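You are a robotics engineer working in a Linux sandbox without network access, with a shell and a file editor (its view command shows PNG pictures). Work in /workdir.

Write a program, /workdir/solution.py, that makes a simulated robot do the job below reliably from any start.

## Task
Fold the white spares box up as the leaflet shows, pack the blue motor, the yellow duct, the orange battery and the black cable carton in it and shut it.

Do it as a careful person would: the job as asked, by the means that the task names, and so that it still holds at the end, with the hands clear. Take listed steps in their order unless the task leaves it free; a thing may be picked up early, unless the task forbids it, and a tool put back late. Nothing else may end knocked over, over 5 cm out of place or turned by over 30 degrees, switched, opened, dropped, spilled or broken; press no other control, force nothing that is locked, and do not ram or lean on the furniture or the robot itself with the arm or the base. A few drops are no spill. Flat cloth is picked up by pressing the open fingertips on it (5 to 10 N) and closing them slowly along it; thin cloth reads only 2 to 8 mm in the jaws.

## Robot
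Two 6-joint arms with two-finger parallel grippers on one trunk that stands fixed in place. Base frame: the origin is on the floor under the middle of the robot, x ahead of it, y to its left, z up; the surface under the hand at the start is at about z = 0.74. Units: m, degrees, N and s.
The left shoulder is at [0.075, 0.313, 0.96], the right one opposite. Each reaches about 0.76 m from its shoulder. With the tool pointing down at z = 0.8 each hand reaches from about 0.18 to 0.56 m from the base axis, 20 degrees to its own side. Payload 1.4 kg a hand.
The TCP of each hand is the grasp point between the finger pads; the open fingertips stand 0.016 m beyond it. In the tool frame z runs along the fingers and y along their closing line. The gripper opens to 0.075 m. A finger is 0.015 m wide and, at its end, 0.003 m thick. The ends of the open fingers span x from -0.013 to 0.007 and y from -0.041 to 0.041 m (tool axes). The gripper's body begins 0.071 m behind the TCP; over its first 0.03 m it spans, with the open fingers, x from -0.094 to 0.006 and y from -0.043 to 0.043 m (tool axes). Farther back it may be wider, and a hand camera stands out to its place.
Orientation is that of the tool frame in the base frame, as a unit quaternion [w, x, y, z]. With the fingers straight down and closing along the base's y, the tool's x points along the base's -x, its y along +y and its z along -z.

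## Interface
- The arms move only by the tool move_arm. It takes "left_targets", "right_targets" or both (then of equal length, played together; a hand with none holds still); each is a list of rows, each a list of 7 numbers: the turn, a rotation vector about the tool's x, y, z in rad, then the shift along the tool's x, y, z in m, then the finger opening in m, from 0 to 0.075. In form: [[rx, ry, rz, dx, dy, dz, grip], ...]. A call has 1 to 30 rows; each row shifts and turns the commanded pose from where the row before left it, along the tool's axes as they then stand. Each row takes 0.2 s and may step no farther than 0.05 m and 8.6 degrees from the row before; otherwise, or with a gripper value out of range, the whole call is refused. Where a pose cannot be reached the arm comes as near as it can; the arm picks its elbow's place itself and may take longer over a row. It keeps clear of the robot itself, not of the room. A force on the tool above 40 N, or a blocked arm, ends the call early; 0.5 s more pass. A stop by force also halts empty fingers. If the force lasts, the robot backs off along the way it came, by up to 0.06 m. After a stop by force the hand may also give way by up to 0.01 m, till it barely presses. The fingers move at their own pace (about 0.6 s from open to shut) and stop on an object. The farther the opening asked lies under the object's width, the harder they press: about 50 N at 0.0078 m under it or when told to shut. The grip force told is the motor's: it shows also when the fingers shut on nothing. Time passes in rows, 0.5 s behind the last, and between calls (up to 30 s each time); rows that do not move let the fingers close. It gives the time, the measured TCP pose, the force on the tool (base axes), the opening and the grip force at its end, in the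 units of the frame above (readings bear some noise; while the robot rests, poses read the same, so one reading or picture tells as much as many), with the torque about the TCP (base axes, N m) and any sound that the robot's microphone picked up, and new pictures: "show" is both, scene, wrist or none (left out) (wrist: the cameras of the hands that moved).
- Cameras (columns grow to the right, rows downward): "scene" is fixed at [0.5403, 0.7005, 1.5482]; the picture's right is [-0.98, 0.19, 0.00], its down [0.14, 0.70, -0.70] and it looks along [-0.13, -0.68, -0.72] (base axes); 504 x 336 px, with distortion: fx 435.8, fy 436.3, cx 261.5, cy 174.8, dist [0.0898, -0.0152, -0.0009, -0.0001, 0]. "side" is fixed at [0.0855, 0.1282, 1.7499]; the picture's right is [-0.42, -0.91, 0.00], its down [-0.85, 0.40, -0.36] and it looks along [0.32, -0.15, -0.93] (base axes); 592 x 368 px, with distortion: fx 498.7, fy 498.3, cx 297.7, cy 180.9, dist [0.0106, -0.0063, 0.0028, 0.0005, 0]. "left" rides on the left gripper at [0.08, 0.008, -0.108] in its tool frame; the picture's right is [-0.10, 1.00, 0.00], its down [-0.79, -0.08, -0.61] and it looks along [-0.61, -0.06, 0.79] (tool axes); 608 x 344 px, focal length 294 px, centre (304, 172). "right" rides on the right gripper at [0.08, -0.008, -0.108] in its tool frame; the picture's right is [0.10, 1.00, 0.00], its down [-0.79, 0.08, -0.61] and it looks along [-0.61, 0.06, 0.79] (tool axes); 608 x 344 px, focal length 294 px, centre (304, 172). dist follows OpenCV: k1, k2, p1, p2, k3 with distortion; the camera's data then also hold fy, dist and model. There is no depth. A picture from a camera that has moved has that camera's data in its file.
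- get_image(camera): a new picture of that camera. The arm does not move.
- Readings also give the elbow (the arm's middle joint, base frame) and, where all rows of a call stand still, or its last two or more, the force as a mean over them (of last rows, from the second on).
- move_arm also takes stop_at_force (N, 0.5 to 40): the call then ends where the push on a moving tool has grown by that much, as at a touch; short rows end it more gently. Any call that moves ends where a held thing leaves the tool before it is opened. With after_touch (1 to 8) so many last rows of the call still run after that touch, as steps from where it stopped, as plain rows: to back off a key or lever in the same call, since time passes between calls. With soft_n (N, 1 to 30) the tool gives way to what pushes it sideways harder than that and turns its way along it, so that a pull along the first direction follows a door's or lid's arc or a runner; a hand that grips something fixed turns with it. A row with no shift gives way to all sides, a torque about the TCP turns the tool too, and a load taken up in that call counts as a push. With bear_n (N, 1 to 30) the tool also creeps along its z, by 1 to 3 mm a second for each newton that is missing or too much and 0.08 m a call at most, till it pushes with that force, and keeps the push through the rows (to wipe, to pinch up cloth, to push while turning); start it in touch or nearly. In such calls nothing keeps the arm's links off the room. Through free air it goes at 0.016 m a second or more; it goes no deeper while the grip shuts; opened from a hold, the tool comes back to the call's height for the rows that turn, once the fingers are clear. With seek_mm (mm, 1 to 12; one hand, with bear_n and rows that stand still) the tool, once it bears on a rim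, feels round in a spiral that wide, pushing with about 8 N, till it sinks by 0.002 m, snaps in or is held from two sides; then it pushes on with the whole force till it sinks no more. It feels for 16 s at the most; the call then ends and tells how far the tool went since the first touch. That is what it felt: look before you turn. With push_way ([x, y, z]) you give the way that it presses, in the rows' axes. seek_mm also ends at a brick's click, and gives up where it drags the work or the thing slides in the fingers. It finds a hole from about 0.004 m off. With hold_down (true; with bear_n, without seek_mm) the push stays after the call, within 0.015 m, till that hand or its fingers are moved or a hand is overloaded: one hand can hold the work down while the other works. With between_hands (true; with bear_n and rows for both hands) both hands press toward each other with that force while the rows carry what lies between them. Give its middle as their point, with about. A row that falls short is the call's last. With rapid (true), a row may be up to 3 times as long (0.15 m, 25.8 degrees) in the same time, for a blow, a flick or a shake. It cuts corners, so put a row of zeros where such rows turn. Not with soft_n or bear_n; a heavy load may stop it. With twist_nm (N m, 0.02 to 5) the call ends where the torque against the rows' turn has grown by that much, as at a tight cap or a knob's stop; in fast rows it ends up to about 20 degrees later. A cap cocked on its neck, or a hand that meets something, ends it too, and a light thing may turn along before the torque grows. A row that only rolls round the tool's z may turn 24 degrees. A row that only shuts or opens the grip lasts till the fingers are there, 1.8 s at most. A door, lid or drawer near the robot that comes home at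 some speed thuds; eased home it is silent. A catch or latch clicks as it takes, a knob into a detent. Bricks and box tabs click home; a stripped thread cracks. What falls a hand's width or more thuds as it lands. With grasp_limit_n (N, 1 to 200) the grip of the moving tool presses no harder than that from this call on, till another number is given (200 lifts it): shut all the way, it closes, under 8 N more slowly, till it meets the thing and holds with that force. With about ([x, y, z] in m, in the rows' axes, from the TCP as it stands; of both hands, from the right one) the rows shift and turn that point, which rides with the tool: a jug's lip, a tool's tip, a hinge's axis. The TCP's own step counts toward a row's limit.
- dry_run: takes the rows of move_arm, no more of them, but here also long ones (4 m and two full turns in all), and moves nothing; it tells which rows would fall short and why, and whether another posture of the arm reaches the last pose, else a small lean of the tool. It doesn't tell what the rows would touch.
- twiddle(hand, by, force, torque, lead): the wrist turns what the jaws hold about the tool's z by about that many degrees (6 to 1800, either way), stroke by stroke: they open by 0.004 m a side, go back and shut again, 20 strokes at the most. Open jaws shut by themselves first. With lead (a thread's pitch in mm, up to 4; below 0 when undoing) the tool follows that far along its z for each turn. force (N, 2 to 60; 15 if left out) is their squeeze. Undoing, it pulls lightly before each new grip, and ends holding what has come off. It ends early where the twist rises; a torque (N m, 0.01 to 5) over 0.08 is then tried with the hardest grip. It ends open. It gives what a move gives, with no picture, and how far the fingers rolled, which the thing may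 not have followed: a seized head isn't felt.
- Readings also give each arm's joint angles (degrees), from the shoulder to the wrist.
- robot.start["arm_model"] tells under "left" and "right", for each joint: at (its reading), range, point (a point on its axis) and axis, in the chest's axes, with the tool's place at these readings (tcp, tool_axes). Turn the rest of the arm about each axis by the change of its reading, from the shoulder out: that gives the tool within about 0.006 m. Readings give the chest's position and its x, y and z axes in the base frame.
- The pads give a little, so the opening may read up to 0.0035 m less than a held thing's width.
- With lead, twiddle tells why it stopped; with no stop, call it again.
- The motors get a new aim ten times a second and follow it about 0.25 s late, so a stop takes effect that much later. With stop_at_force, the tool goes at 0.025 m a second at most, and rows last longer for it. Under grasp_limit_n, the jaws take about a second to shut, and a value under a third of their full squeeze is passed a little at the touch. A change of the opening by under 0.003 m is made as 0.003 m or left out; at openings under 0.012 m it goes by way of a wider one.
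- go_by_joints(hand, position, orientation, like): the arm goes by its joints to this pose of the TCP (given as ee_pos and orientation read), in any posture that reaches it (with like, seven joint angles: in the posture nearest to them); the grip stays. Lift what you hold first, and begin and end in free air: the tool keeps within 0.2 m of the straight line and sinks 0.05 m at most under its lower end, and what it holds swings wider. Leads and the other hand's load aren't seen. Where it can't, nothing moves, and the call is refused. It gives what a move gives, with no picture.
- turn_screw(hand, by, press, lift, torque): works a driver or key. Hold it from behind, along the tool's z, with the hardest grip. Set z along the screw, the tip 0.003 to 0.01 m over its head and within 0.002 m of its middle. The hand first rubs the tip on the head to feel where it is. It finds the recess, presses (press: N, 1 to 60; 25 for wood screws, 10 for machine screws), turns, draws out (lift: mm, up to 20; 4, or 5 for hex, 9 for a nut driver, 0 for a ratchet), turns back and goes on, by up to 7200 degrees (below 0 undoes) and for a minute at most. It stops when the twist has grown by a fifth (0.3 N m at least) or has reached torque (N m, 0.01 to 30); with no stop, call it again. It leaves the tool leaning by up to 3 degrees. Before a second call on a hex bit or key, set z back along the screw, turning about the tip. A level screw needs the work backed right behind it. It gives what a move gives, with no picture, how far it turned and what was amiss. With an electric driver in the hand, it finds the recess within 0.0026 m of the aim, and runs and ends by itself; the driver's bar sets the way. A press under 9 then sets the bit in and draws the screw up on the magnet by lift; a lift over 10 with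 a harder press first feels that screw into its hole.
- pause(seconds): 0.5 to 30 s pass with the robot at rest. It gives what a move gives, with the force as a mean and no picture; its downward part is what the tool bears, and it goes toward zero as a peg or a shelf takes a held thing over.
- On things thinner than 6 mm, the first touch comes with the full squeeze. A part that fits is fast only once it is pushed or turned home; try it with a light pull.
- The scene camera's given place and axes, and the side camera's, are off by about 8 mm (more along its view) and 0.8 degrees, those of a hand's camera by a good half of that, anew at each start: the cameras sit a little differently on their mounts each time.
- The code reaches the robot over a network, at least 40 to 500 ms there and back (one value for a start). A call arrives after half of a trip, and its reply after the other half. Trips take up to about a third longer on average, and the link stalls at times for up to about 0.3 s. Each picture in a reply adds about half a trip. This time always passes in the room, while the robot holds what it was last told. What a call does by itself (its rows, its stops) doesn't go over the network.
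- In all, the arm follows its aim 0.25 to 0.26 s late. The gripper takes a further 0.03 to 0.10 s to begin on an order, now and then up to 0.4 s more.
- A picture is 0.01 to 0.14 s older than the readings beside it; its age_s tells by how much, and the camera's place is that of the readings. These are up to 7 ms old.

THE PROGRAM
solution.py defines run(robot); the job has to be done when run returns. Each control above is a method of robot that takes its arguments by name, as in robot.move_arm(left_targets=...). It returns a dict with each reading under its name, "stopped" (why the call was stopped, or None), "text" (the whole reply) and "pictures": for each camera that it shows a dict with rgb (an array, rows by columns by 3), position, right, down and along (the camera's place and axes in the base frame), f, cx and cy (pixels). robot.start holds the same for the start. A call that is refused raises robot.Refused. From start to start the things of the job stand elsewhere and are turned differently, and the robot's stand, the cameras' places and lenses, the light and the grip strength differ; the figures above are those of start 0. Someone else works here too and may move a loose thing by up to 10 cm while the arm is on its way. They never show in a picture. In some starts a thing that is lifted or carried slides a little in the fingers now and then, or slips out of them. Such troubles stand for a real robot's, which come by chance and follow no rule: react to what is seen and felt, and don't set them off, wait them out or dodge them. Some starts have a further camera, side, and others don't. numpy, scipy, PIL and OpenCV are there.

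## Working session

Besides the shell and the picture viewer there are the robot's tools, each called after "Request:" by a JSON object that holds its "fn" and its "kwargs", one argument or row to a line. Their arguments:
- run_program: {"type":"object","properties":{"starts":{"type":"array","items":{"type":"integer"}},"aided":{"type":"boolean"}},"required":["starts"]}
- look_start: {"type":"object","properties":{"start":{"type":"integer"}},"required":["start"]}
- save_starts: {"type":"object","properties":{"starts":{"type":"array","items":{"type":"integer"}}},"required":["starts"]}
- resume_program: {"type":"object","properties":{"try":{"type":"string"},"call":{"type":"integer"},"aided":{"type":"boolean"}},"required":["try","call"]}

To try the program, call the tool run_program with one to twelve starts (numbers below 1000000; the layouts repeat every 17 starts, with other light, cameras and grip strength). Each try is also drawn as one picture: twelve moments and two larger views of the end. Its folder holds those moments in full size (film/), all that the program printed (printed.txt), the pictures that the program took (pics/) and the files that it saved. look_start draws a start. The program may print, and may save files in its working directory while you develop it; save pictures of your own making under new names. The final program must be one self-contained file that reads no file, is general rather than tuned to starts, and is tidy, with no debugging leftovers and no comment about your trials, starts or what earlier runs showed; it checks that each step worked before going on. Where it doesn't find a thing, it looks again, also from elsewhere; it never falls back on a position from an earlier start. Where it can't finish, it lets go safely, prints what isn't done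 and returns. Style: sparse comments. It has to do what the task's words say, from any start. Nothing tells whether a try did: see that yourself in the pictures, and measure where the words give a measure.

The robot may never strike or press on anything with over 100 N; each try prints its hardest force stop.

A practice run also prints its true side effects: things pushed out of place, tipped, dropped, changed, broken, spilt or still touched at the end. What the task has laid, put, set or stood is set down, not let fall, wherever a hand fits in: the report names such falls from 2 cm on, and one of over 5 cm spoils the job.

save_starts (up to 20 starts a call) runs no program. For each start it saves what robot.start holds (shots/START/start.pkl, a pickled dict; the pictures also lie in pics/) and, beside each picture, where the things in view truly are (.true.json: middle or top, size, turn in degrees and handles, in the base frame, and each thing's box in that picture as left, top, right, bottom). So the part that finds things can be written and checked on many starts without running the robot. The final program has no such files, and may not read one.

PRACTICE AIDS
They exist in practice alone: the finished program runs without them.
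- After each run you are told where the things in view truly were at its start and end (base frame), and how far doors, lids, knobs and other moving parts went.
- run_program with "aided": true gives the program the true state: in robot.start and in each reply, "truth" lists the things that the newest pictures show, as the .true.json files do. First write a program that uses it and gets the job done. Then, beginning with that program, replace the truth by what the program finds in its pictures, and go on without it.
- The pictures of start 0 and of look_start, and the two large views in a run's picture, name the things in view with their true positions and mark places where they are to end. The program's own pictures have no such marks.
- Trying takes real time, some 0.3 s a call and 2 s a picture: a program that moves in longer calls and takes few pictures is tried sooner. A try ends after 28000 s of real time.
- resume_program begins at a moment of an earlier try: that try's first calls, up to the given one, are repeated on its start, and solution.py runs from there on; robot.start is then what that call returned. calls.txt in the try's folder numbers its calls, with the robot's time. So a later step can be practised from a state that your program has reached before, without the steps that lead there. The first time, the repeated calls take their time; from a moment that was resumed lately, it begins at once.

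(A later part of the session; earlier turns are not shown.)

```bash
cd /workdir && ls && wc -l src/* dev/* && cat src/a_kin.py src/b_rig.py src/c_box.py
```

```text
dev
mk.sh
old
pics
runs
shots
solution.py
src
start0
v
  133 src/a_kin.py
  150 src/b_rig.py
   53 src/c_box.py
   22 dev/a2.py
   34 dev/a3.py
   36 dev/clear.py
   53 dev/dbg.py
   48 dev/e1.py
   34 dev/e2.py
   34 dev/e3.py
   14 dev/e4.py
   52 dev/e5.py
   63 dev/fake.py
   71 dev/fit0.py
   51 dev/kin.py
  383 dev/lib.py
  130 dev/motion.py
    9 dev/q.py
   13 dev/stiff.py
   39 dev/tips.py
   23 dev/top.py
 1445 total
"""Folds the spares box, packs it and shuts it. Lengths are in mm, angles in degrees, forces in N."""
import re
from collections import namedtuple

import cv2
import numpy as np
from scipy.ndimage import map_coordinates
from scipy.optimize import least_squares
from scipy.spatial.transform import Rotation

X, Y, Z = np.eye(3)
TABLE = 740.0


class Trouble(Exception):
    pass


# ---- frames ----

def frame(R=None, p=(0, 0, 0)):
    T = np.eye(4)
    T[:3, 3] = p
    if R is not None:
        T[:3, :3] = R
    return T


def shift(*p):
    return frame(p=np.ravel(p))


def turn(axis, angle, about=(0, 0, 0)):
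    x, y, z = np.asarray(axis, float) * np.radians(angle)
    a = np.sqrt(x * x + y * y + z * z) + 1e-12
    K = np.array([[0, -z, y], [z, 0, -x], [-y, x, 0]]) / a
    R = np.eye(3) + np.sin(a) * K + (1 - np.cos(a)) * K @ K
    return frame(R, about - R @ about)


def inv(T):
    return frame(T[:3, :3].T, -T[:3, :3].T @ T[:3, 3])


def at(T, points):
    return np.asarray(points, float) @ T[:3, :3].T + T[:3, 3]


def spin(T):
    return Rotation.from_matrix(T[:3, :3]).as_rotvec(degrees=True)


def nudge(v):
    return shift(v[:3]) @ turn(v[3:6], 1)


def blend(A, B, t):
    return frame((A @ turn(spin(inv(A) @ B), t))[:3, :3], A[:3, 3] + t * (B[:3, 3] - A[:3, 3]))


def unit(v):
    return np.asarray(v, float) / (np.linalg.norm(v) + 1e-12)


def heading(v):
    return np.degrees(np.arctan2(v[1], v[0]))


def wrap(angle, period=360):
    return (angle + period / 2) % period - period / 2


def cos(angle):
    return np.cos(np.radians(angle))


def sin(angle):
    return np.sin(np.radians(angle))


def tool(p, yaw=0, lean=0, roll=0):
    """A tool pose; with all angles 0 the fingers point down and close along y."""
    return shift(p) @ turn(Z, yaw) @ turn(X, roll) @ turn(Y, 180 - lean)


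# ---- the arms ----

LIMITS = np.array([[-148, 173], [-88, 118], [18, 175], [-88, 88], [2, 178], [-118, 118.]])
STIFFNESS = np.radians([80e3, 80e3, 80e3, 10e3, 10e3, 10e3])
STICK = np.array([0.3, 0.85, 0.62, 0.42, 0.42, 0.4])
SHOULDER = np.array([60., -300, 960])
UPPER, FORE, FORE_BEND = 264, np.hypot(60, 245), heading([245, 60])
WRIST_TO_TCP = np.array([44, 0, 166.4])
TCP_TO_TIP = np.array([-3., 0, 16])
JOINTS = [(SHOULDER, Z), ((20, 0, 0), Y), ((0, 0, UPPER), Y), ((-60, 0, 245), Y), ((0, 0, 74), X), ((0, 0, 0), Z)]
ZERO = np.array([0, 0, 0, 0, 90, 0])


def links(side, q):
    """The frames of the six joints and of the TCP; side is 1 for the left arm and -1 for the right."""
    frames = [np.eye(4)]
    for (offset, axis), angle in zip(JOINTS, q - ZERO):
        frames.append(frames[-1] @ shift(offset) @ turn(axis, angle))
    frames.append(frames[-1] @ shift(WRIST_TO_TCP))
    mirror = np.diag([1., -side, 1, 1])
    return [mirror @ T @ mirror for T in frames[1:]]


def solve(side, T):
    """Joint angles for a pose of the TCP; out of reach, the elbow is straight."""
    mirror = np.diag([1., -side, 1, 1])
    T = mirror @ T @ mirror
    w = at(T, -WRIST_TO_TCP) - SHOULDER
    M = turn(Z, -heading(w)) @ T
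    pitch = heading([M[2, 2], M[0, 2]]) % 360
    out, up = np.hypot(w[0], w[1]) - 20 - 74 * sin(pitch), w[2] - 74 * cos(pitch)
    bend = np.degrees(np.arccos(np.clip((out ** 2 + up ** 2 - UPPER ** 2 - FORE ** 2) / (2 * UPPER * FORE), -1, 1)))
    lift = heading([up, out]) - heading([UPPER + FORE * cos(bend), FORE * sin(bend)])
    return np.array([heading(w), lift, bend + FORE_BEND, pitch - lift - bend - FORE_BEND,
                     np.degrees(np.arccos(np.clip(M[1, 2], -1, 1))), heading([M[1, 1], M[1, 0]])])


def margin(q):
    return min((q - LIMITS[:, 0]).min(), (LIMITS[:, 1] - q).min())


def jacobian(side, q):
    frames = links(side, q)
    tip = at(frames[-1], TCP_TO_TIP)
    axes = np.array([T[:3, :3] @ (axis * [-side, 1, -side]) for T, (_, axis) in zip(frames, JOINTS)])
    arms = tip - np.array([T[:3, 3] for T in frames[:6]])
    return np.c_[np.cross(axes, arms), axes].T


Way = namedtuple('Way', 'pose grip force torque', defaults=(None, np.zeros(3), np.zeros(3)))


def play(force):
    """How far the readings run ahead of a loaded fingertip."""
    return np.array([2.2, 2.2, 0.7]) * force / np.hypot(np.linalg.norm(force), 2.5) + np.array([0.28, 0.28, 0.1]) * force


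class Hand:
    """One arm. Its poses are those of the point between the fingertips, as it truly lies."""

    def __init__(self, name, reading):
        self.name = name
        self.side = 1 if name == 'left' else -1
        self.fix = np.zeros(15)  # joint offsets, shift of the arm's base, error of the camera's mount
        self.read(reading)
        self.grip = min(self.gap, 75)
        self.rest()

    def read(self, reading):
        w, *xyz = reading[self.name + '_orientation']
        R = Rotation.from_quat([*xyz, w]).as_matrix()
        self.q = solve(self.side, frame(R, 1000 * np.array(reading[self.name + '_ee_pos'])))
        self.gap = 1000 * reading[self.name + '_finger_gap']
        self.force = np.array(reading[self.name + '_force'])

    def rest(self):
        self.aim = self.q.copy()
        self.goal = Way(self.pose(), self.grip)

    def pose(self, q=None, fix=None):
        fix = self.fix if fix is None else fix
        return shift(fix[6:9]) @ links(self.side, (self.q if q is None else q) + fix[:6])[-1] @ shift(TCP_TO_TIP)

    def joints(self, pose):
        return solve(self.side, shift(-self.fix[6:9]) @ pose @ shift(-TCP_TO_TIP)) - self.fix[:6]

    def bias(self, way, q):
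        """How far the soft joints' aims must lie off q to press as the way asks."""
        J = jacobian(self.side, q)
        return J.T @ np.r_[way.force, way.torque] / STIFFNESS + np.degrees(np.linalg.solve(J, np.r_[play(way.force), 0, 0, 0]))

    def touch(self, point=(0, 0, 0)):
        """Where a point of the fingertips lies under the present load."""
        return at(self.pose(), point) - play(self.push())

    def push(self):
        """The force that the fingertips put on the world, from how far the joints have given way."""
        J = jacobian(self.side, self.q)[:3].T / (STIFFNESS * STICK)[:, None]
        return np.linalg.lstsq(J, (self.aim - self.q) / STICK, rcond=None)[0]

    def lead(self, ways):
        """Joint aims that run ahead of the ways by what the joints' friction holds back."""
        last = self.joints(self.goal.pose)
        ahead = np.clip(self.aim - last - self.bias(self.goal, last), -1.5 * STICK, 1.5 * STICK)
        aims = []
        for way in ways:
            q = self.joints(way.pose)
            if margin(q) < 0.2:
                raise Trouble(f'the {self.name} hand cannot reach {way.pose[:3, 3].round()} {q.round()}')
            ahead += np.clip(np.abs(q - last) / 0.25, 0, 1) * (np.sign(q - last) * STICK - ahead)
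            aims.append(q + ahead + self.bias(way, q))
            last = q
        return aims

    def trimmed(self):
        """The joint aim that should take out the present error in free air."""
        error = self.joints(self.goal.pose) - self.q
        sign = np.sign(error)
        ahead = sign * np.clip(sign * (self.aim - self.q), 0.8 * STICK, 2.5 * STICK)
        return np.where(np.abs(error) > 0.08, self.q + error + ahead, self.aim)

    def step(self, aim):
        return inv(links(self.side, self.aim)[-1]) @ links(self.side, aim)[-1]

    def row(self, aim, grip):
        aim = np.clip(aim, LIMITS[:, 0] + 0.1, LIMITS[:, 1] - 0.1)
        step, self.aim, self.grip = self.step(aim), aim, grip
        return [round(float(v), 7) for v in (*np.radians(spin(step)), *step[:3, 3] / 1000, np.clip(grip, 0, 75) / 1000)]


class Rig:
    def __init__(self, robot):
        self.robot = robot
        self.left, self.right = self.hands = [Hand(name, robot.start) for name in ('left', 'right')]

    def take(self, reply):
        for hand in self.hands:
            hand.read(reply)
        self.reply = reply
        debug(self)
        return reply

    def send(self, steps, jolts=0, **options):
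        """Plays steps of {hand: (joint aim, grip)}. A stop drops both hands' aims; after a jolt they are taken up again."""
        while steps:
            moving = list(steps[0])
            rows, sent = {h: [] for h in moving}, [{h: (h.aim, h.grip) for h in self.hands}]
            while steps and len(sent) <= 30 and list(steps[0]) == moving:
                gone = [h.step(steps[0][h][0]) for h in moving]
                parts = 1 + int(max(max(np.linalg.norm(T[:3, 3]) / 48, np.linalg.norm(spin(T)) / 8.3) for T in gone))
                step = steps.pop(0) if parts == 1 else {h: (h.aim + (q - h.aim) / parts, g) for h, (q, g) in steps[0].items()}
                for h in moving:
                    rows[h].append(h.row(*step[h]))
                sent.append(sent[-1] | step)
            reply = self.take(self.robot.move_arm(**{h.name + '_targets': rows[h] for h in moving}, show='none', **options))
            if reply['stopped'] or 'short by' in reply['text']:
                row = re.search(r'row (\d+)', reply['stopped'] or '')
                if not (row and jolts):
                    for hand in self.hands if reply['stopped'] else moving:
                        hand.rest()
                    raise Trouble(reply['stopped'] or 'the arm fell short')
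                jolts -= 1
                for hand in self.hands:
                    hand.aim = hand.q
                row = int(row[1])
                steps = [{h: (h.q + t * (q - h.q), g) for h, (q, g) in sent[row - 1].items()}
                         for t in np.linspace(0, 1, 11)[1:]] + sent[row:] + steps

    def move(self, paths, speed=120):
        """Plays ways for one hand or, in step, for both."""
        ways = {h: [h.goal] for h in paths}
        for step in zip(*paths.values()):
            ends = {h: w if isinstance(w, Way) else Way(w) for h, w in zip(paths, step)}
            count = 1
            for h, b in ends.items():
                a = ways[h][-1]
                b = ends[h] = b._replace(grip=a.grip if b.grip is None else b.grip)
                gone = inv(a.pose) @ b.pose
                far = np.linalg.norm(gone[:3, 3]) + 2.5 * np.linalg.norm(b.force - a.force)
                count = max(count, far / (0.2 * speed), abs(b.grip - a.grip) / max(0.2 * speed, 12),
                            np.linalg.norm(spin(gone)) / min(6, 0.12 * speed))
            count = int(np.ceil(count - 0.05))
            for h, b in ends.items():
                a = ways[h][-1]
                ways[h] += [Way(blend(a.pose, b.pose, t), *(u + t * (v - u) for u, v in zip(a[1:], b[1:])))
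                            for t in np.arange(1, count + 1) / count]
        aims = [zip(h.lead(w[1:]), [way.grip for way in w[1:]]) for h, w in ways.items()]
        pressing = any(way.force.any() for w in ways.values() for way in w)
        self.send([dict(zip(paths, step)) for step in zip(*aims)], jolts=3 if pressing else 0)
        for h in paths:
            h.goal = ways[h][-1]

    def settle(self, *hands, within=1.0):
        for _ in range(4):
            off = [h for h in hands if np.linalg.norm((h.pose() - h.goal.pose)[:3, 3]) > within]
            if not off:
                return
            self.send([{h: (h.trimmed(), h.grip) for h in off}])

# ---- the box: x runs along the front wall, y toward the lid, z up from the table ----

CARD = 3.0
Panel = namedtuple('Panel', 'parent hinge out outline')


def whole(half):
    return half + [(-x, y) for x, y in half[::-1]]


def sided(name, parent, hinge, out, outline):
    return {word + name: Panel(parent.format(word), (s * hinge[0], hinge[1]), (s * out[0], out[1]),
                               [(s * x, y) for x, y in outline][::s]) for word, s in (('left ', -1), ('right ', 1))}


PANELS = {
    'base': Panel(None, (0, 0), (0, 0), whole([(101.5, -59.2), (101.5, 59.1)])),
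    **sided('side', 'base', (101.5, 0), (1, 0), [(101.5, -56), (143, -56), (143, 56), (101.5, 56)]),
    **sided('front ear', '{}side', (122, -56), (0, -1), [(104.5, -56), (104.5, -109), (131, -109), (141, -90), (141, -56)]),
    **sided('back ear', '{}side', (122, 56), (0, 1), [(141, 56), (141, 83), (130.5, 103), (105, 103), (105, 56)]),
    'front wall': Panel('base', (0, -59.2), (0, -1), whole([(103, -100.1), (103, -59.2)])),
    'wall top': Panel('front wall', (0, -100.1), (0, -1), whole([(98, -106.9), (98.5, -100.1)])),
    'inner wall': Panel('wall top', (0, -106.9), (0, -1),
                        whole([(38.5, -146), (40.5, -149.5), (71, -149.5), (73, -146), (96, -146), (98, -106.9)])),
    'back wall': Panel('base', (0, 59.1), (0, 1), whole([(102, 59.1), (102, 100.2)])),
    'lid': Panel('back wall', (0, 100.2), (0, 1), whole([(97, 100.2), (97, 208.3)])),
    **sided('wing', 'lid', (97, 154), (1, 0), [(97, 106.5), (103, 108), (110, 112.5), (119.5, 123), (130, 142), (130, 188), (97, 202)]),
    'flap': Panel('lid', (0, 208.3), (0, 1), whole([(91.5, 208.3), (80, 240.5)])),
}


class Box:
    def __init__(self, pose, angles=()):
        self.pose = pose
        self.angles = {name: 0.0 for name in PANELS} | dict(angles)

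    def bent(self, angles):
        return Box(self.pose, self.angles | angles)

    def sheet(self, name):
        """Takes points of the flat blank to where that panel now has them."""
        panel = PANELS[name]
        if panel.parent is None:
            return self.pose
        return self.sheet(panel.parent) @ turn(np.cross([*panel.out, 0], Z), self.angles[name], [*panel.hinge, CARD / 2])

    def crease(self, name):
        """A panel's frame in the middle of its crease: x along the crease, y out along the panel, z to its inner face."""
        panel = PANELS[name]
        out = np.array([*panel.out, 0])
        return self.sheet(name) @ frame(np.c_[np.cross(out, Z), out, Z], [*panel.hinge, CARD / 2])
```

```bash
cd /workdir && cat dev/lib.py
```

```text
def moment(name, angle):
    length = {'side': 112, 'ear': 36, 'wing': 96, 'flap': 183}.get(name.split()[-1], 200)
    return length * np.interp(angle, [0, 15, 90], [0, 1.1, 1.4])

def up(way, dz, grip=None):
    way = way if isinstance(way, Way) else Way(way)
    return Way(shift(0, 0, dz) @ way.pose, way.grip if grip is None else grip)

def travel(rig, ends, floor=65):
    paths = {}
    for h, end in ends.items():
        end = end if isinstance(end, Way) else Way(end)
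        q0, q1 = h.joints(h.goal.pose), h.joints(end.pose)
        if margin(q1) < 0.2: raise Trouble(f'{h.name} cannot reach {end.pose[:3,3]} {q1}')
        t = np.linspace(0, 1, 7)[1:]
        for bump in range(0, 40, 3):
            poses = [h.pose(q0 + (q1 - q0) * u - bump * np.sin(np.pi * u) * np.eye(6)[1]) for u in t]
            if min(T[2, 3] for T in poses[:-1]) >= min(TABLE + floor, h.goal.pose[2, 3], end.pose[2, 3]) - 1: break
        g = h.goal.grip if end.grip is None else end.grip
        paths[h] = [Way(T, h.goal.grip + (g - h.goal.grip) * u) for T, u in zip(poses, t)]
    rig.move(paths, 230)

HOLD = {}
def press(rig, h, T, f, grip=0, go=True):
    if go: travel(rig, {h: up(T, 70, grip)})
    rig.move({h: [up(T, 8, grip)]}, 160)
    rig.move({h: [T, Way(T, grip, -5 * Z)]}, 22); rig.move({h: [Way(T, grip, -f * Z)]}, 80)
    HOLD[h] = Way(T, grip, -f * Z)

def work(rig, h, ways, speed, share=0.7):
    o = rig.left if h is rig.right else rig.right
    base = HOLD[o]
    ways = [w if isinstance(w, Way) else Way(w) for w in ways]
    return rig.move({h: ways, o: [base._replace(force=base.force - share * w.force * [1, 1, 0]) for w in ways]}, speed)

def lift(rig, *hands, dz=70):
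    rig.move({h: [Way(h.goal.pose), shift(0, 0, dz) @ h.goal.pose] for h in hands}, 200)

def finger(C, s, r, z, slant, gap, inward=0, across=0, down=0, base=None, which=1, along=0):
    """The outer finger's pad edge at a point of crease frame C; slant is taken from frame base."""
    R = (C if base is None else base)[:3, :3] @ turn(X, -slant)[:3, :3] @ np.diag([s, -s, -1])
    pad = np.array([0, -which * s * gap / 2, 0])
    F = C[:3, :3] @ [0, -inward, across] - down * Z
    return Way(frame(R, at(C, (along, r, z))) @ shift(-pad), gap, F, np.cross(R @ pad, F))

def prise(rig, h, C, s, reach, pivot, top, N, across, slant=10, g=30, follow=1.0, step=10):
    """Lifts the edge at reach in frame C about a hinge at pivot."""
    B = lambda a: C @ turn(X, a, (0, pivot, 0))
    def f(a, r, z, **k):
        for more in range(60):
            way = finger(B(a), s, r, z, slant + more + (1 - follow) * a, g, **k)
            if margin(h.joints(way.pose)) > 3: break
        return way
    now = lambda: at(inv(C), h.touch((0, -s * h.gap / 2, 0)))
    rig.move({h: [f(0, reach + 8, 6)]}, 160); rig.settle(h, within=1.5)
    rig.move({h: [f(0, reach + 8, -1.5), f(0, reach + 7, -1.5, down=5)]}, 25)
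    z0 = now()[2]
    work(rig, h, [f(0, reach, z0, inward=N + 1, down=2)], 20)
    print('edge', now(), round(z0, 1), h.push(), brief())
    for a in list(range(step, top, step)) + [top]:
        work(rig, h, [f(b, reach, z0, inward=N, across=across) for b in (a - step / 2, a)], 60)
        print('  lift', a, at(inv(B(a)) @ C, now()), h.push(), h.q, brief())
    work(rig, h, [f(b, reach, z0, inward=N * 0.7) for b in np.linspace(top, 5, 4)[1:]] + [f(3, reach + 12, z0)], 100)
    print('lifted', brief())
    return z0

def crack_side(rig, h, holder, sg, slant):
    box = true_box(); near = 'right side' if sg > 0 else 'left side'
    C = box.bent({near: 0}).crease(near); T = box.pose @ tool((-122 * sg, 0, 3), 90, 0, -15 * sg)
    travel(rig, {h: up(finger(C, sg, 50, 0, slant, 30), 70), holder: up(T, 70, 0)})
    press(rig, holder, T, 20, go=False)
    prise(rig, h, C, sg, 41.5, -203, 35, 3.5, 0.5, slant)
    lift(rig, h, holder)

def fold_side(rig, h, holder, name, top=156):
    box = true_box().bent({name: 0}); sg = s = 1 if name[0] == 'r' else -1; g = 30
    C = box.crease(name); T = box.pose @ tool((-50 * sg, 0, 3), 90, 0, -25 * sg)
    f = lambda a, r, z, slant, **k: finger(C @ turn(X, a), s, r, z, slant, g, base=C, **k)
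    travel(rig, {h: up(f(0, 52, 0, 32), 70), holder: up(T, 70, 0)})
    press(rig, holder, T, 24, go=False)
    rig.move({h: [f(0, 52, 7, 32)]}, 160); rig.settle(h, within=1.5)
    rig.move({h: [f(0, 51, 0, 32), f(0, 50, -1, 32, down=4), f(0, 33, -1, 32, inward=2, down=2)]}, 25); print('scoop', at(inv(C), h.touch((0, -s * h.gap / 2, 0))), brief())
    def arc(a, load=1):
        r = np.interp(a, [15, 45], [32, 27])
        return f(a, r, np.interp(a, [90, 150], [-1.5, -3]), np.interp(a, [45, 90], [32, 6]), across=load * (0.9 * moment(name, a) / np.interp(a, [50, 70], [41, r]) + np.interp(a, [130, 143, 156], [0, 7, 10])))
    for aa in ((15, 30, 45), (60,), (75,), (90,), (105,), (120,), (132,), (143,), (150,), (top,)):
        work(rig, h, [arc(a) for a in aa], 60); p = at(inv(C @ turn(X, true_box().angles[name])), h.touch((0, -s * h.gap / 2, 0))); print(aa[-1], p, h.push(), round(true_box().angles[name],1))
    for k in range(2): rig.take(rig.robot.pause(seconds=1.5)); print(brief(()))
    work(rig, h, [arc(a, (a - 82) / 80) for a in (130, 110, 92, 82)] + [up(arc(74, 0), 50)], 100); print('side done', brief(()))
    lift(rig, holder)

def fold_ear(rig, h, name, to=152, hold=2):
    box = true_box(); a0 = box.angles[name]
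    def way(a, g, z=0, m=0):
        C = box.bent({name: a}).crease(name); sg = np.sign(C[2, 0])
        R = C[:3, :3] @ np.array([[0, -1, 0], [0, 0, sg], [-sg, 0, 0]]).T
        return Way(frame(R, at(C, (sg * (2 + z), 30, 0))), g, 0 * Z, m * C[:3, 0])
    above = lambda a, z: frame(way(a, 0).pose[:3, :3], way(a0, 0, z).pose[:3, 3])
    start = next(a for a in np.arange(a0, 60, 2) if margin(h.joints(above(a, 55))) > 2)
    to = next(a for a in np.arange(to, 100, -2) if margin(h.joints(way(a, 0).pose)) > 2)
    g = 28 + 0.7 * (start - a0)
    over = lambda z: Way(above(start, z), g)
    travel(rig, {h: over(55)})
    rig.move({h: [over(25)]}, 200); rig.settle(h, within=1.5)
    rig.move({h: [over(0), way(start, 0), way(start, 0)]}, 80); print('ear gap', h.gap, start, to, brief())
    rig.move({h: [way(a, 0, 0, moment(name, a)) for a in np.linspace(start, to, 8)[1:]]}, 100); print(h.push(), h.q, brief())
    rig.take(rig.robot.pause(seconds=hold))
    rig.move({h: [way(a, 0, 0, (a - 84) * 0.8) for a in np.linspace(to, 88, 4)[1:]] + [way(88, 25), way(88, 25, 55)]}, 100); print('ear done', brief())

SIZE = {'blue motor': (50, 50, 28), 'yellow duct': (52, 52, 26), 'orange battery': (68, 20, 20), 'black cable carton': (68, 28, 18)}
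def item(name):
    t = TRUTH[name]
    return shift(t['centre'][0] * 1000, t['centre'][1] * 1000, TABLE) @ turn(Z, t['yaw'])
def carry(rig, h, name, yaw0, target, lean=0, lean2=None):
    w, ht = SIZE[name][1:]
    A = tool(item(name)[:3, 3] + [0, 0, 7], yaw0, lean)
    B = target @ tool((0, 0, 7), 0, lean)
    g = min(w + 30, 75)
    travel(rig, {h: up(A, 70, g)})
    rig.move({h: [up(A, 35)]}, 160); rig.settle(h, within=1.5)
    rig.move({h: [A, Way(A, w - 12), Way(A, w - 12)]}, 100); print(name, 'gap', h.gap)
    rig.move({h: [up(A, 80)]}, 160)
    travel(rig, {h: up(B, 80)}, 85)
    rig.move({h: [up(B, 50)]}, 160); rig.settle(h, within=1.5)
    rig.move({h: [up(B, 8)]}, 100); rig.move({h: [Way(B, None, -2 * Z), Way(B, w + 8)]}, 30)
    lift(rig, h); print('placed', TRUTH[name]['centre'], TRUTH[name]['yaw'])

def drag(rig, h, spot, target, yaw, N=6):
    box = true_box(); grip = inv(box.pose) @ tool(at(box.pose, (*spot, 3)), yaw)
    A, B = box.pose @ grip, target @ grip
    press(rig, h, A, N, 60)
    way = unit(B[:3, 3] - A[:3, 3]); sense = np.sign(spin(B @ inv(A))[2])
    rig.move({h: [Way(blend(A, B, t), 60, -N * Z + 1.5 * way, sense * 150 * Z) for t in (0.05, 0.5, 1)]}, 120)
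    for i in range(3):
        off = (B[:3, 3] - h.pose()[:3, 3]) * [1, 1, 0]; da = spin(B @ inv(h.pose()))[2]
        print('  off', off, round(da, 1), brief())
        if np.linalg.norm(off) < 4 and abs(da) < 1.5: break
        g = h.goal
        rig.move({h: [g._replace(force=g.force + 0.15 * off, torque=g.torque + 150 * da * Z)]}, 60)
    T = h.pose()
    rig.move({h: [Way(T, 60, -3 * Z), up(T, 70)]}, 160); print('dragged', brief())

def roll_on(rig, h, holder):
    box = true_box().bent({'front wall': 0, 'wall top': 0, 'inner wall': 0}); s = 1
    C = box.crease('front wall'); T = box.pose @ tool((-25, 15, 4.5), 0, 0, -35)
    def f(wall, curl, r, slant, gap, across=0, shove=0, back=3, z=-1.5):
        top = np.interp(curl, [0, 26, 103], [0, 13, 90])
        D = box.bent({'front wall': wall, 'wall top': top, 'inner wall': curl - top}).crease('inner wall')
        R = C[:3, :3] @ turn(X, -slant)[:3, :3] @ np.diag([s, -s, -1])
        tip = np.array([0, s * (gap / 2 + back), 0])
        F = across * D[:3, 2] - shove * C[:3, 1]
        return Way(frame(R, at(D, (0, r, z))) @ shift(-tip), gap, F, np.cross(R @ tip, F))
    travel(rig, {h: up(f(0, 0, 54, 35, 0, z=6), 60), holder: up(T, 70, 0)})
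    press(rig, holder, T, 24, go=False)
    rig.move({h: [f(0, 0, 54, 35, 0, z=12)]}, 160); rig.settle(h, within=1.5)
    rig.move({h: [f(0, 0, 50, 35, 0, z=6), f(0, 0, 30, 35, 0, 0, 1, z=6)]}, 50)
    print('scoop', at(inv(C), h.touch()), brief())
    keys = [(20, 5, 27, 35, 0, 1.5, 1.5), (40, 15, 27, 35, 0, 2.5, 1), (65, 15, 28, 32, 10, 2.8, 0.5), (85, 15, 30, 30, 30, 3), (92, 30, 30, 28, 44, 5), (90, 55, 30, 28, 44, 7),
            (90, 80, 30, 25, 42, 7.5, 1, 1.5), (90, 105, 30, 12, 38, 7, 5, 0), (90, 125, 30, 0, 34, 6, 9, 0)]
    for k in keys:
        work(rig, h, [f(*k)], 60); print(k[:2], at(inv(box.pose), h.touch()), round(h.gap, 1), h.push(), brief(('LB','RB','LW','RW')))
    mark(rig, 'curled')
    tuck(rig, h, holder)

def tuck(rig, h, holder):
    box = true_box()
    say = lambda w: print(w, at(inv(box.pose), h.touch()), round(h.gap, 1), h.push(), brief(('LS','RS','LF','RF','LB','RB','LW','RW')))
    R0 = h.goal.pose[:3, :3]
    W = lambda g, z, dn: Way(frame(R0, at(box.pose, (0, -60.7 + g / 2, z))), g, -dn * Z)
    rig.move({h: [W(29, 14, 10)]}, 40); say('down')
    for dn in (10, 14, 18):
        rig.move({h: [W(29, 4, dn)]}, 40); say(dn)
        if at(inv(box.pose), h.touch())[2] < 8: break
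    rig.move({h: [W(29, 4, 3)]}, 100); say('eased')
    lift(rig, holder)
    rig.move({h: [W(9, 4, 3)._replace(grip=0)]}, 30); say('shut')
    squeeze(rig, h, 0); say('again')
    mark(rig, 'squeezed')
    for n in (20, 10, 5):
        squeeze(rig, h, 0, n); say(n)
    T = h.pose()
    squeeze(rig, h, 24, 200); say('open')
    rig.move({h: [Way(T), up(T, 60)]}, 120); say('rolled')

def seat(rig, h):
    box = true_box()
    say = lambda w: print(w, at(inv(box.pose), h.touch()), round(h.gap, 1), h.push(), brief(('LS','RS','LF','RF','LB','RB','LW','RW')))
    T = box.pose @ tool((0, -54.5, 44))
    rig.move({h: [up(T, 20, 0)]}); rig.settle(h, within=1.0)
    rig.move({h: [up(T, 5), Way(T, 0, -4 * Z)]}, 22); say(4)
    for n in (8, 12, 16, 20, 25, 30):
        rig.move({h: [Way(T, 0, -n * Z)]}, 60); say(n)
    lift(rig, h, dz=40); say('seated')

def squeeze(rig, h, grip, limit=None):
    rig.send([{h: (h.aim, grip)}], jolts=3, **({} if limit is None else dict(grasp_limit_n=limit)))
    h.goal = h.goal._replace(grip=grip)

def front_grip(box, yaw=0):
    return box.pose @ tool((0, -55.8, 20), yaw)

def raise_lid(rig, h, holder):
    box = true_box().bent({'back wall': 0, 'lid': 0, 'flap': 0}); C = box.crease('back wall'); s = -1
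    A = front_grip(box)
    def f(a, r, slant, across=0, inward=0, z=-1.5):
        D = C @ turn(X, a)
        R = C[:3, :3] @ turn(X, -slant)[:3, :3] @ np.diag([s, -s, -1])
        F = across * D[:3, 2] - inward * D[:3, 1]
        return Way(frame(R, at(D, (0, r, z))) @ shift(0, -3 * s, 0), 0, F)
    travel(rig, {h: up(f(0, 200, 40), 60)})
    pinch(rig, holder, A)
    rig.move({holder: [up(A, 28)]}, 100); print('lifted', brief(), TRUTH.get('white spares box lid flap'))
    rig.move({h: [f(0, 200, 40, z=8)]}, 150); rig.settle(h, within=1.5)
    rig.move({h: [f(0, 172, 40, z=8), f(8, 172, 40, 0, 1)]}, 60); print('under', at(inv(C), h.touch()), brief())
    rig.move({holder: [up(A, 5)]}, 100); rig.move({holder: [Way(A, 0, -10 * Z)]}, 30); HOLD[holder] = holder.goal
    for a in (20, 40, 60, 80, 98, 110):
        work(rig, h, [f(b, 170 - 0.15 * max(b - 60, 0), 40 - 0.3 * max(b - 80, 0), 1.5, np.interp(b, [20, 60], [1, 0])) for b in (a - 10, a)], 120, 0); print(a, at(inv(C @ turn(X, a)), h.touch()), h.push(), brief())
    rig.take(rig.robot.pause(seconds=2)); print(brief())
    rig.move({h: [f(b, 170, 40) for b in (100, 80, 60, 50)] + [f(48, 215, 40)]}, 160); print('raised', brief())

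def aside(rig, *hands):
    travel(rig, {h: tool((330, 260 * h.side, 870), -20 * h.side, 10) for h in hands})

def wall_grip(box, name, s, lean, along=0, r=20):
    C = box.crease(name)
    return frame(C[:3, :3] @ np.array([[s, 0, 0], [0, 0, -1], [0, s, 0]]), at(C, (along, r, 0))) @ turn(Y, -lean)

def pinch(rig, h, A):
    travel(rig, {h: up(A, 50, 30)})
    rig.move({h: [up(A, 28)]}, 200); rig.settle(h, within=1.5)
    rig.move({h: [A, Way(A, 0), Way(A, 0)]}, 100); print('gap', h.gap)

def swing(rig, target):
    for stroke in range(3):
        box = true_box(); options = []; ts = np.linspace(0, 1, 11)
        moves = [blend(box.pose, target, t) @ inv(box.pose) for t in ts]
        for h in rig.hands:
            for name in ('left side', 'right side'):
                for s in (1, -1):
                    for lean in (0, 15, 30, 40):
                        A = wall_grip(box, name, s, lean)
                        room = np.minimum.accumulate([min(margin(h.joints(shift(0, 0, z) @ M @ A)) for z in (0, 50)) for M in moves])
                        n = (room > 4).sum()
                        options.append((n, room[n - 1] - 0.1 * lean, len(options), h, A, name, s, lean))
        n, score, _, h, A, *rest = max(options); print(n, score, h.name, rest)
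        B = moves[n - 1] @ A
        aside(rig, *[o for o in rig.hands if o is not h])
        pinch(rig, h, A)
        rig.move({h: [M @ A for M in moves[1:n]]}, 120); rig.settle(h, within=1.5)
        rig.move({h: [Way(B, 25), up(B, 50, 25)]}, 160); pretend(pose=moves[n - 1] @ box.pose); print('swung', brief())
        if n == len(ts): break

def tilt_crack(rig, h, holder, name, top=45):
    box = true_box().bent({name: 0}); C = box.crease(name); sg = np.sign(PANELS[name].out[1])
    T = box.pose @ tool((-20, sg * 86, 4.5), 0, 0, -35 * sg)
    moves = [C @ turn(X, -a) @ inv(C) for a in np.linspace(0, top, 6)]
    options = []
    for side in ('left side', 'right side'):
        for s in (1, -1):
            for lean in (-15, 0, 15, 30, 40):
                A = wall_grip(box, side, s, lean)
                A = shift(-15 * sg * box.pose[:3, 1]) @ A
                room = min(margin(h.joints(P)) for P in [shift(0, 0, 50) @ A] + [M @ A for M in moves])
                options.append((min(room, 20) + 0.2 * lean, len(options), A, side, s, lean, room))
    _, _, A, *rest = max(options); print(rest)
    if FAKE: print('apart', apart(T, 0, moves[-1] @ A, 0), clear(Box(moves[-1] @ box.pose, box.bent({name: top}).angles), T, 0))
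    travel(rig, {holder: up(T, 70, 0)})
    pinch(rig, h, A)
    press(rig, holder, T, 20, go=False)
    axis = C[:3, 0]
    rig.move({h: [Way(M @ A, 0, 0 * Z, -250 * axis) for M in moves[1:]]}, 100); print(h.push(), brief())
    rig.move({h: [moves[-2] @ A, moves[-3] @ A]}, 120)
    rig.move({holder: [Way(T), shift(0, 0, 60) @ T @ shift(0, 0, -40)]}, 200)
    rig.move({h: [M @ A for M in moves[-4::-1]]}, 120); print('back', brief())
    rig.move({h: [Way(A, 25), up(A, 60, 25)]}, 160); print('cracked', brief())

def poke(h, p):
    return tool(p, -58 * h.side, 20)

def shove(rig, target, spots, N=5):
    box = true_box(); ts = np.linspace(0, 1, 7)
    path = {h: [at(blend(box.pose, target, t), (*spots[h], 4)) for t in ts] for h in rig.hands}
    travel(rig, {h: up(poke(h, path[h][0]), 70, 0) for h in rig.hands})
    rig.move({h: [up(poke(h, path[h][0]), 8)] for h in rig.hands}, 160)
    rig.move({h: [poke(h, path[h][0]), Way(poke(h, path[h][0]), 0, -N * Z)] for h in rig.hands}, 25)
    grip = {h: at(inv(box.pose), h.touch()) for h in rig.hands}
    path = {h: [at(blend(box.pose, target, t), (*grip[h][:2], 4)) for t in ts] for h in rig.hands}
    for k in (0, 2, 4):
        rig.move({h: [Way(poke(h, b), 0, -N * Z + 0.45 * N * unit(b - a)) for a, b in zip(path[h][k:k + 2], path[h][k + 1:])] for h in rig.hands}, 100)
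        print('  slid', *[at(inv(true_box().pose), h.touch()) - grip[h] for h in rig.hands], *[h.push() for h in rig.hands], brief())
    rig.move({h: [Way(poke(h, h.touch()), 0, -3 * Z), up(poke(h, h.touch()), 70)] for h in rig.hands}, 160); print('shoved', brief())

def wing_frame(box, name, a):
    """x toward the flap, y out along the wing, z = x cross y."""
    C = box.bent({name: a}).crease(name)
    return C if name[0] == 'l' else C @ np.diag([-1, 1, -1, 1])

def wing_pinch(box, name, a, beta, r=25, u=28):
    return wing_frame(box, name, a) @ frame(np.array([[0, 0, -1], [-1, 0, 0], [0, 1, 0]]), (u, r, 0)) @ turn(Y, beta)

def flap_pinch(box, bw, lid, fl, lean=0, r=14, along=0):
    C = box.bent({'back wall': bw, 'lid': lid, 'flap': fl}).crease('flap')
    return C @ frame(np.array([[-1, 0, 0], [0, 0, -1], [0, -1, 0]]), (along, r, 0)) @ turn(Y, -lean)

def click(rig, h):
    box = true_box(); T = box.pose @ tool((0, -55, 6))
    squeeze(rig, h, 0, 12)
    rig.move({h: [Way(T, 0, -14 * Z)]}, 40)
    rig.move({h: [Way(T, 0, -3 * Z)]}, 100)
    squeeze(rig, h, 24, 200); lift(rig, h, dz=60); print('clicked', brief())

def place(rig, holder, target):
    A, B = holder.goal.pose, front_grip(Box(target))
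    rig.move({holder: [Way(A), Way(blend(A, B, 0.5)), Way(B)]}, 120); rig.settle(holder, within=1.5)
    rig.move({holder: [Way(B, 0, -10 * Z)]}, 60); HOLD[holder] = holder.goal
    pretend(pose=target); print('placed', brief())

def fold_wing(rig, h, name, lid, beta=30, to=158, hold=3):
    box = true_box().bent(lid); sg = 1 if name[0] == 'l' else -1
    axis = wing_frame(box, name, 0)[:3, 0] * sg
    def way(a, g, m=0, out=0):
        return Way(wing_pinch(box, name, a, beta, 27, 25) @ shift(0, 0, -out), g, 0 * Z, m * axis)
    a0 = next(a for a in range(0, 30, 2) if min(margin(h.joints(way(a, 0, 0, o).pose)) for o in (0, 50)) > 3)
    travel(rig, {h: way(a0, 50, 0, 50)}, 150)
    rig.move({h: [way(a0, 50, 0, 25)]}, 200); rig.settle(h, within=1.5)
    rig.move({h: [way(a0, 50), way(a0, 0), way(a0, 0)]}, 80); print('wing gap', h.gap, brief(()))
    for aa in ((30, 45, 60, 80), (100, 120), (140,), (150,), (to,)):
        rig.move({h: [way(a, 0, moment(name, a) * (1 + 0.05 * max(a - 140, 0))) for a in aa]}, 100); print(aa[-1], round(h.gap, 1), h.push(), brief(('LS','RS','LF','RF','LB','RB','FW','WT','IW')))
    rig.take(rig.robot.pause(seconds=hold))
    rig.move({h: [way(a, 0, (a - 86) * 1.8) for a in np.linspace(to, 90, 4)[1:]] + [way(90, 16), way(90, 16, 0, 50)]}, 100); print('wing done', brief(('LS','RS','LF','RF','LB','RB','FW','WT','IW')))

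def fold_flap(rig, h, lid, to=112, lean=35):
    box = true_box(); bw, ld = lid['back wall'], lid['lid']
    def way(fl, g, m=0, out=0):
        t = np.interp(fl, [0, 70], [0, 1])
        return Way(flap_pinch(box, bw - 10 * t, ld - 10 * t, fl, lean) @ shift(0, 0, -out), g, 0 * Z, m * box.pose[:3, 0])
    say = lambda w: print(w, round(h.gap, 1), h.push(), brief(('LS','RS','LF','RF','LB','RB','FW','WT','IW')))
    travel(rig, {h: way(0, 50, 0, 50)}, 150)
    rig.move({h: [way(0, 50, 0, 30)]}, 200); rig.settle(h, within=1.5)
    rig.move({h: [way(0, 50), way(0, 0), way(0, 0)]}, 80); say('flap gap')
    for aa in ((20, 40, 60), (80, 100), (to,)):
        rig.move({h: [way(a, 0, moment('flap', a)) for a in aa]}, 100); say(aa[-1])
    rig.move({h: [way(a, 0, (a - 56) * 4) for a in np.linspace(to, 58, 4)[1:]] + [way(58, 40), way(58, 40, 0, 50)]}, 100); say('flap done')

def release(rig, h):
    T = h.goal.pose
    rig.move({h: [Way(T), Way(T, 26), up(T, 60, 26)]}, 160)

def shut(rig, h, o):
    box = true_box(); B = box.pose
    say = lambda w: print(w, at(inv(B), h.touch((0, -h.gap / 2, 0))), h.push(), at(inv(B), o.touch()), o.push(), brief(('LS','RS','LF','RF','LB','RB','WT','IW')))
    def lid(bw, ld, s, gap, roll, press=0, shove=0, off=0):
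        C = box.bent({'back wall': bw, 'lid': ld}).crease('lid')
        T = B @ tool(at(inv(B) @ C, (0, s, -1.5 - off)), 0, 0, -roll) @ shift(0, gap / 2, 0)
        F = press * C[:3, 2]; G = -shove * B[:3, 1]
        return Way(T, gap, F + G, np.cross(T[:3, 1] * gap / 2, G - F))
    def astride(phi, press, shove=0, back=0):
        p = at(inv(B) @ box.bent({'back wall': 90, 'lid': 90 - phi}).crease('lid'), (0, 58, -1.5))
        d = np.array([61 + back, 32]) - p[1:]
        return lid(90, 90 - phi, 58, np.linalg.norm(d), -heading(d), press, shove)
    def funnel(y, z, roll, force=0, gap=13):
        return Way(B @ tool((0, y, z), 0, 0, roll) @ shift(0, gap / 2, 0), gap, force * B[:3, 1])
    bw, ld = box.angles['back wall'], box.angles['lid']
    travel(rig, {h: up(lid(bw, ld, 130, 0, 40, off=25), 30), o: up(funnel(-85, 25, 45), 50)}, 120)
    rig.move({h: [lid(bw, ld, 130, 0, 40, off=25), lid(bw, ld, 92, 0, 40, off=15)], o: [funnel(-85, 25, 45), funnel(-73, 25, 45)]}, 120); say('ready')
    for t in (0.35, 0.7, 1):
        rig.move({h: [lid(bw + (90 - bw) * t, ld + (26 - ld) * t, 92 - 8 * t, 20 * t, 40, 1.5 * t)]}, 100); say(t)
    rig.move({h: [lid(90, 38, 70, 50, 42, 2.5)]}, 100); say(52)
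    for phi, back in ((42, 8), (32, 6), (23, 2)):
        rig.move({h: [astride(phi, 3.5, 0, back)]}, 80); say(phi)
    mark(rig, 'k')
    rig.move({o: [funnel(-95, 25, 40), funnel(-95, 39, 35)]}, 120); rig.settle(o, within=1.5)
    for y, n in ((-80, 1), (-70, 4), (-61, 9)):
        rig.move({o: [funnel(y, 39, 35, n)], h: [astride(23, 3, n)]}, 40); say(('tuck', y))
    for phi, n in ((15, 6), (8, 8)):
        rig.move({h: [astride(phi, n, 9)]}, 40); say(phi)
    rig.move({o: [funnel(-61, 39, 35), funnel(-90, 39, 35)], h: [astride(8, 8), astride(6, 9)]}, 80); say('off')
    for n in (10, 16):
        rig.move({h: [astride(0, n)]}, 40); say(('press', n))
    rig.take(rig.robot.pause(seconds=2))
    rig.move({h: [astride(0, 0, 0, 5), up(astride(0, 0, 0, 8), 60)]}, 80); say('free')
    for k in range(2): rig.take(rig.robot.pause(seconds=3)); say('wait')
```

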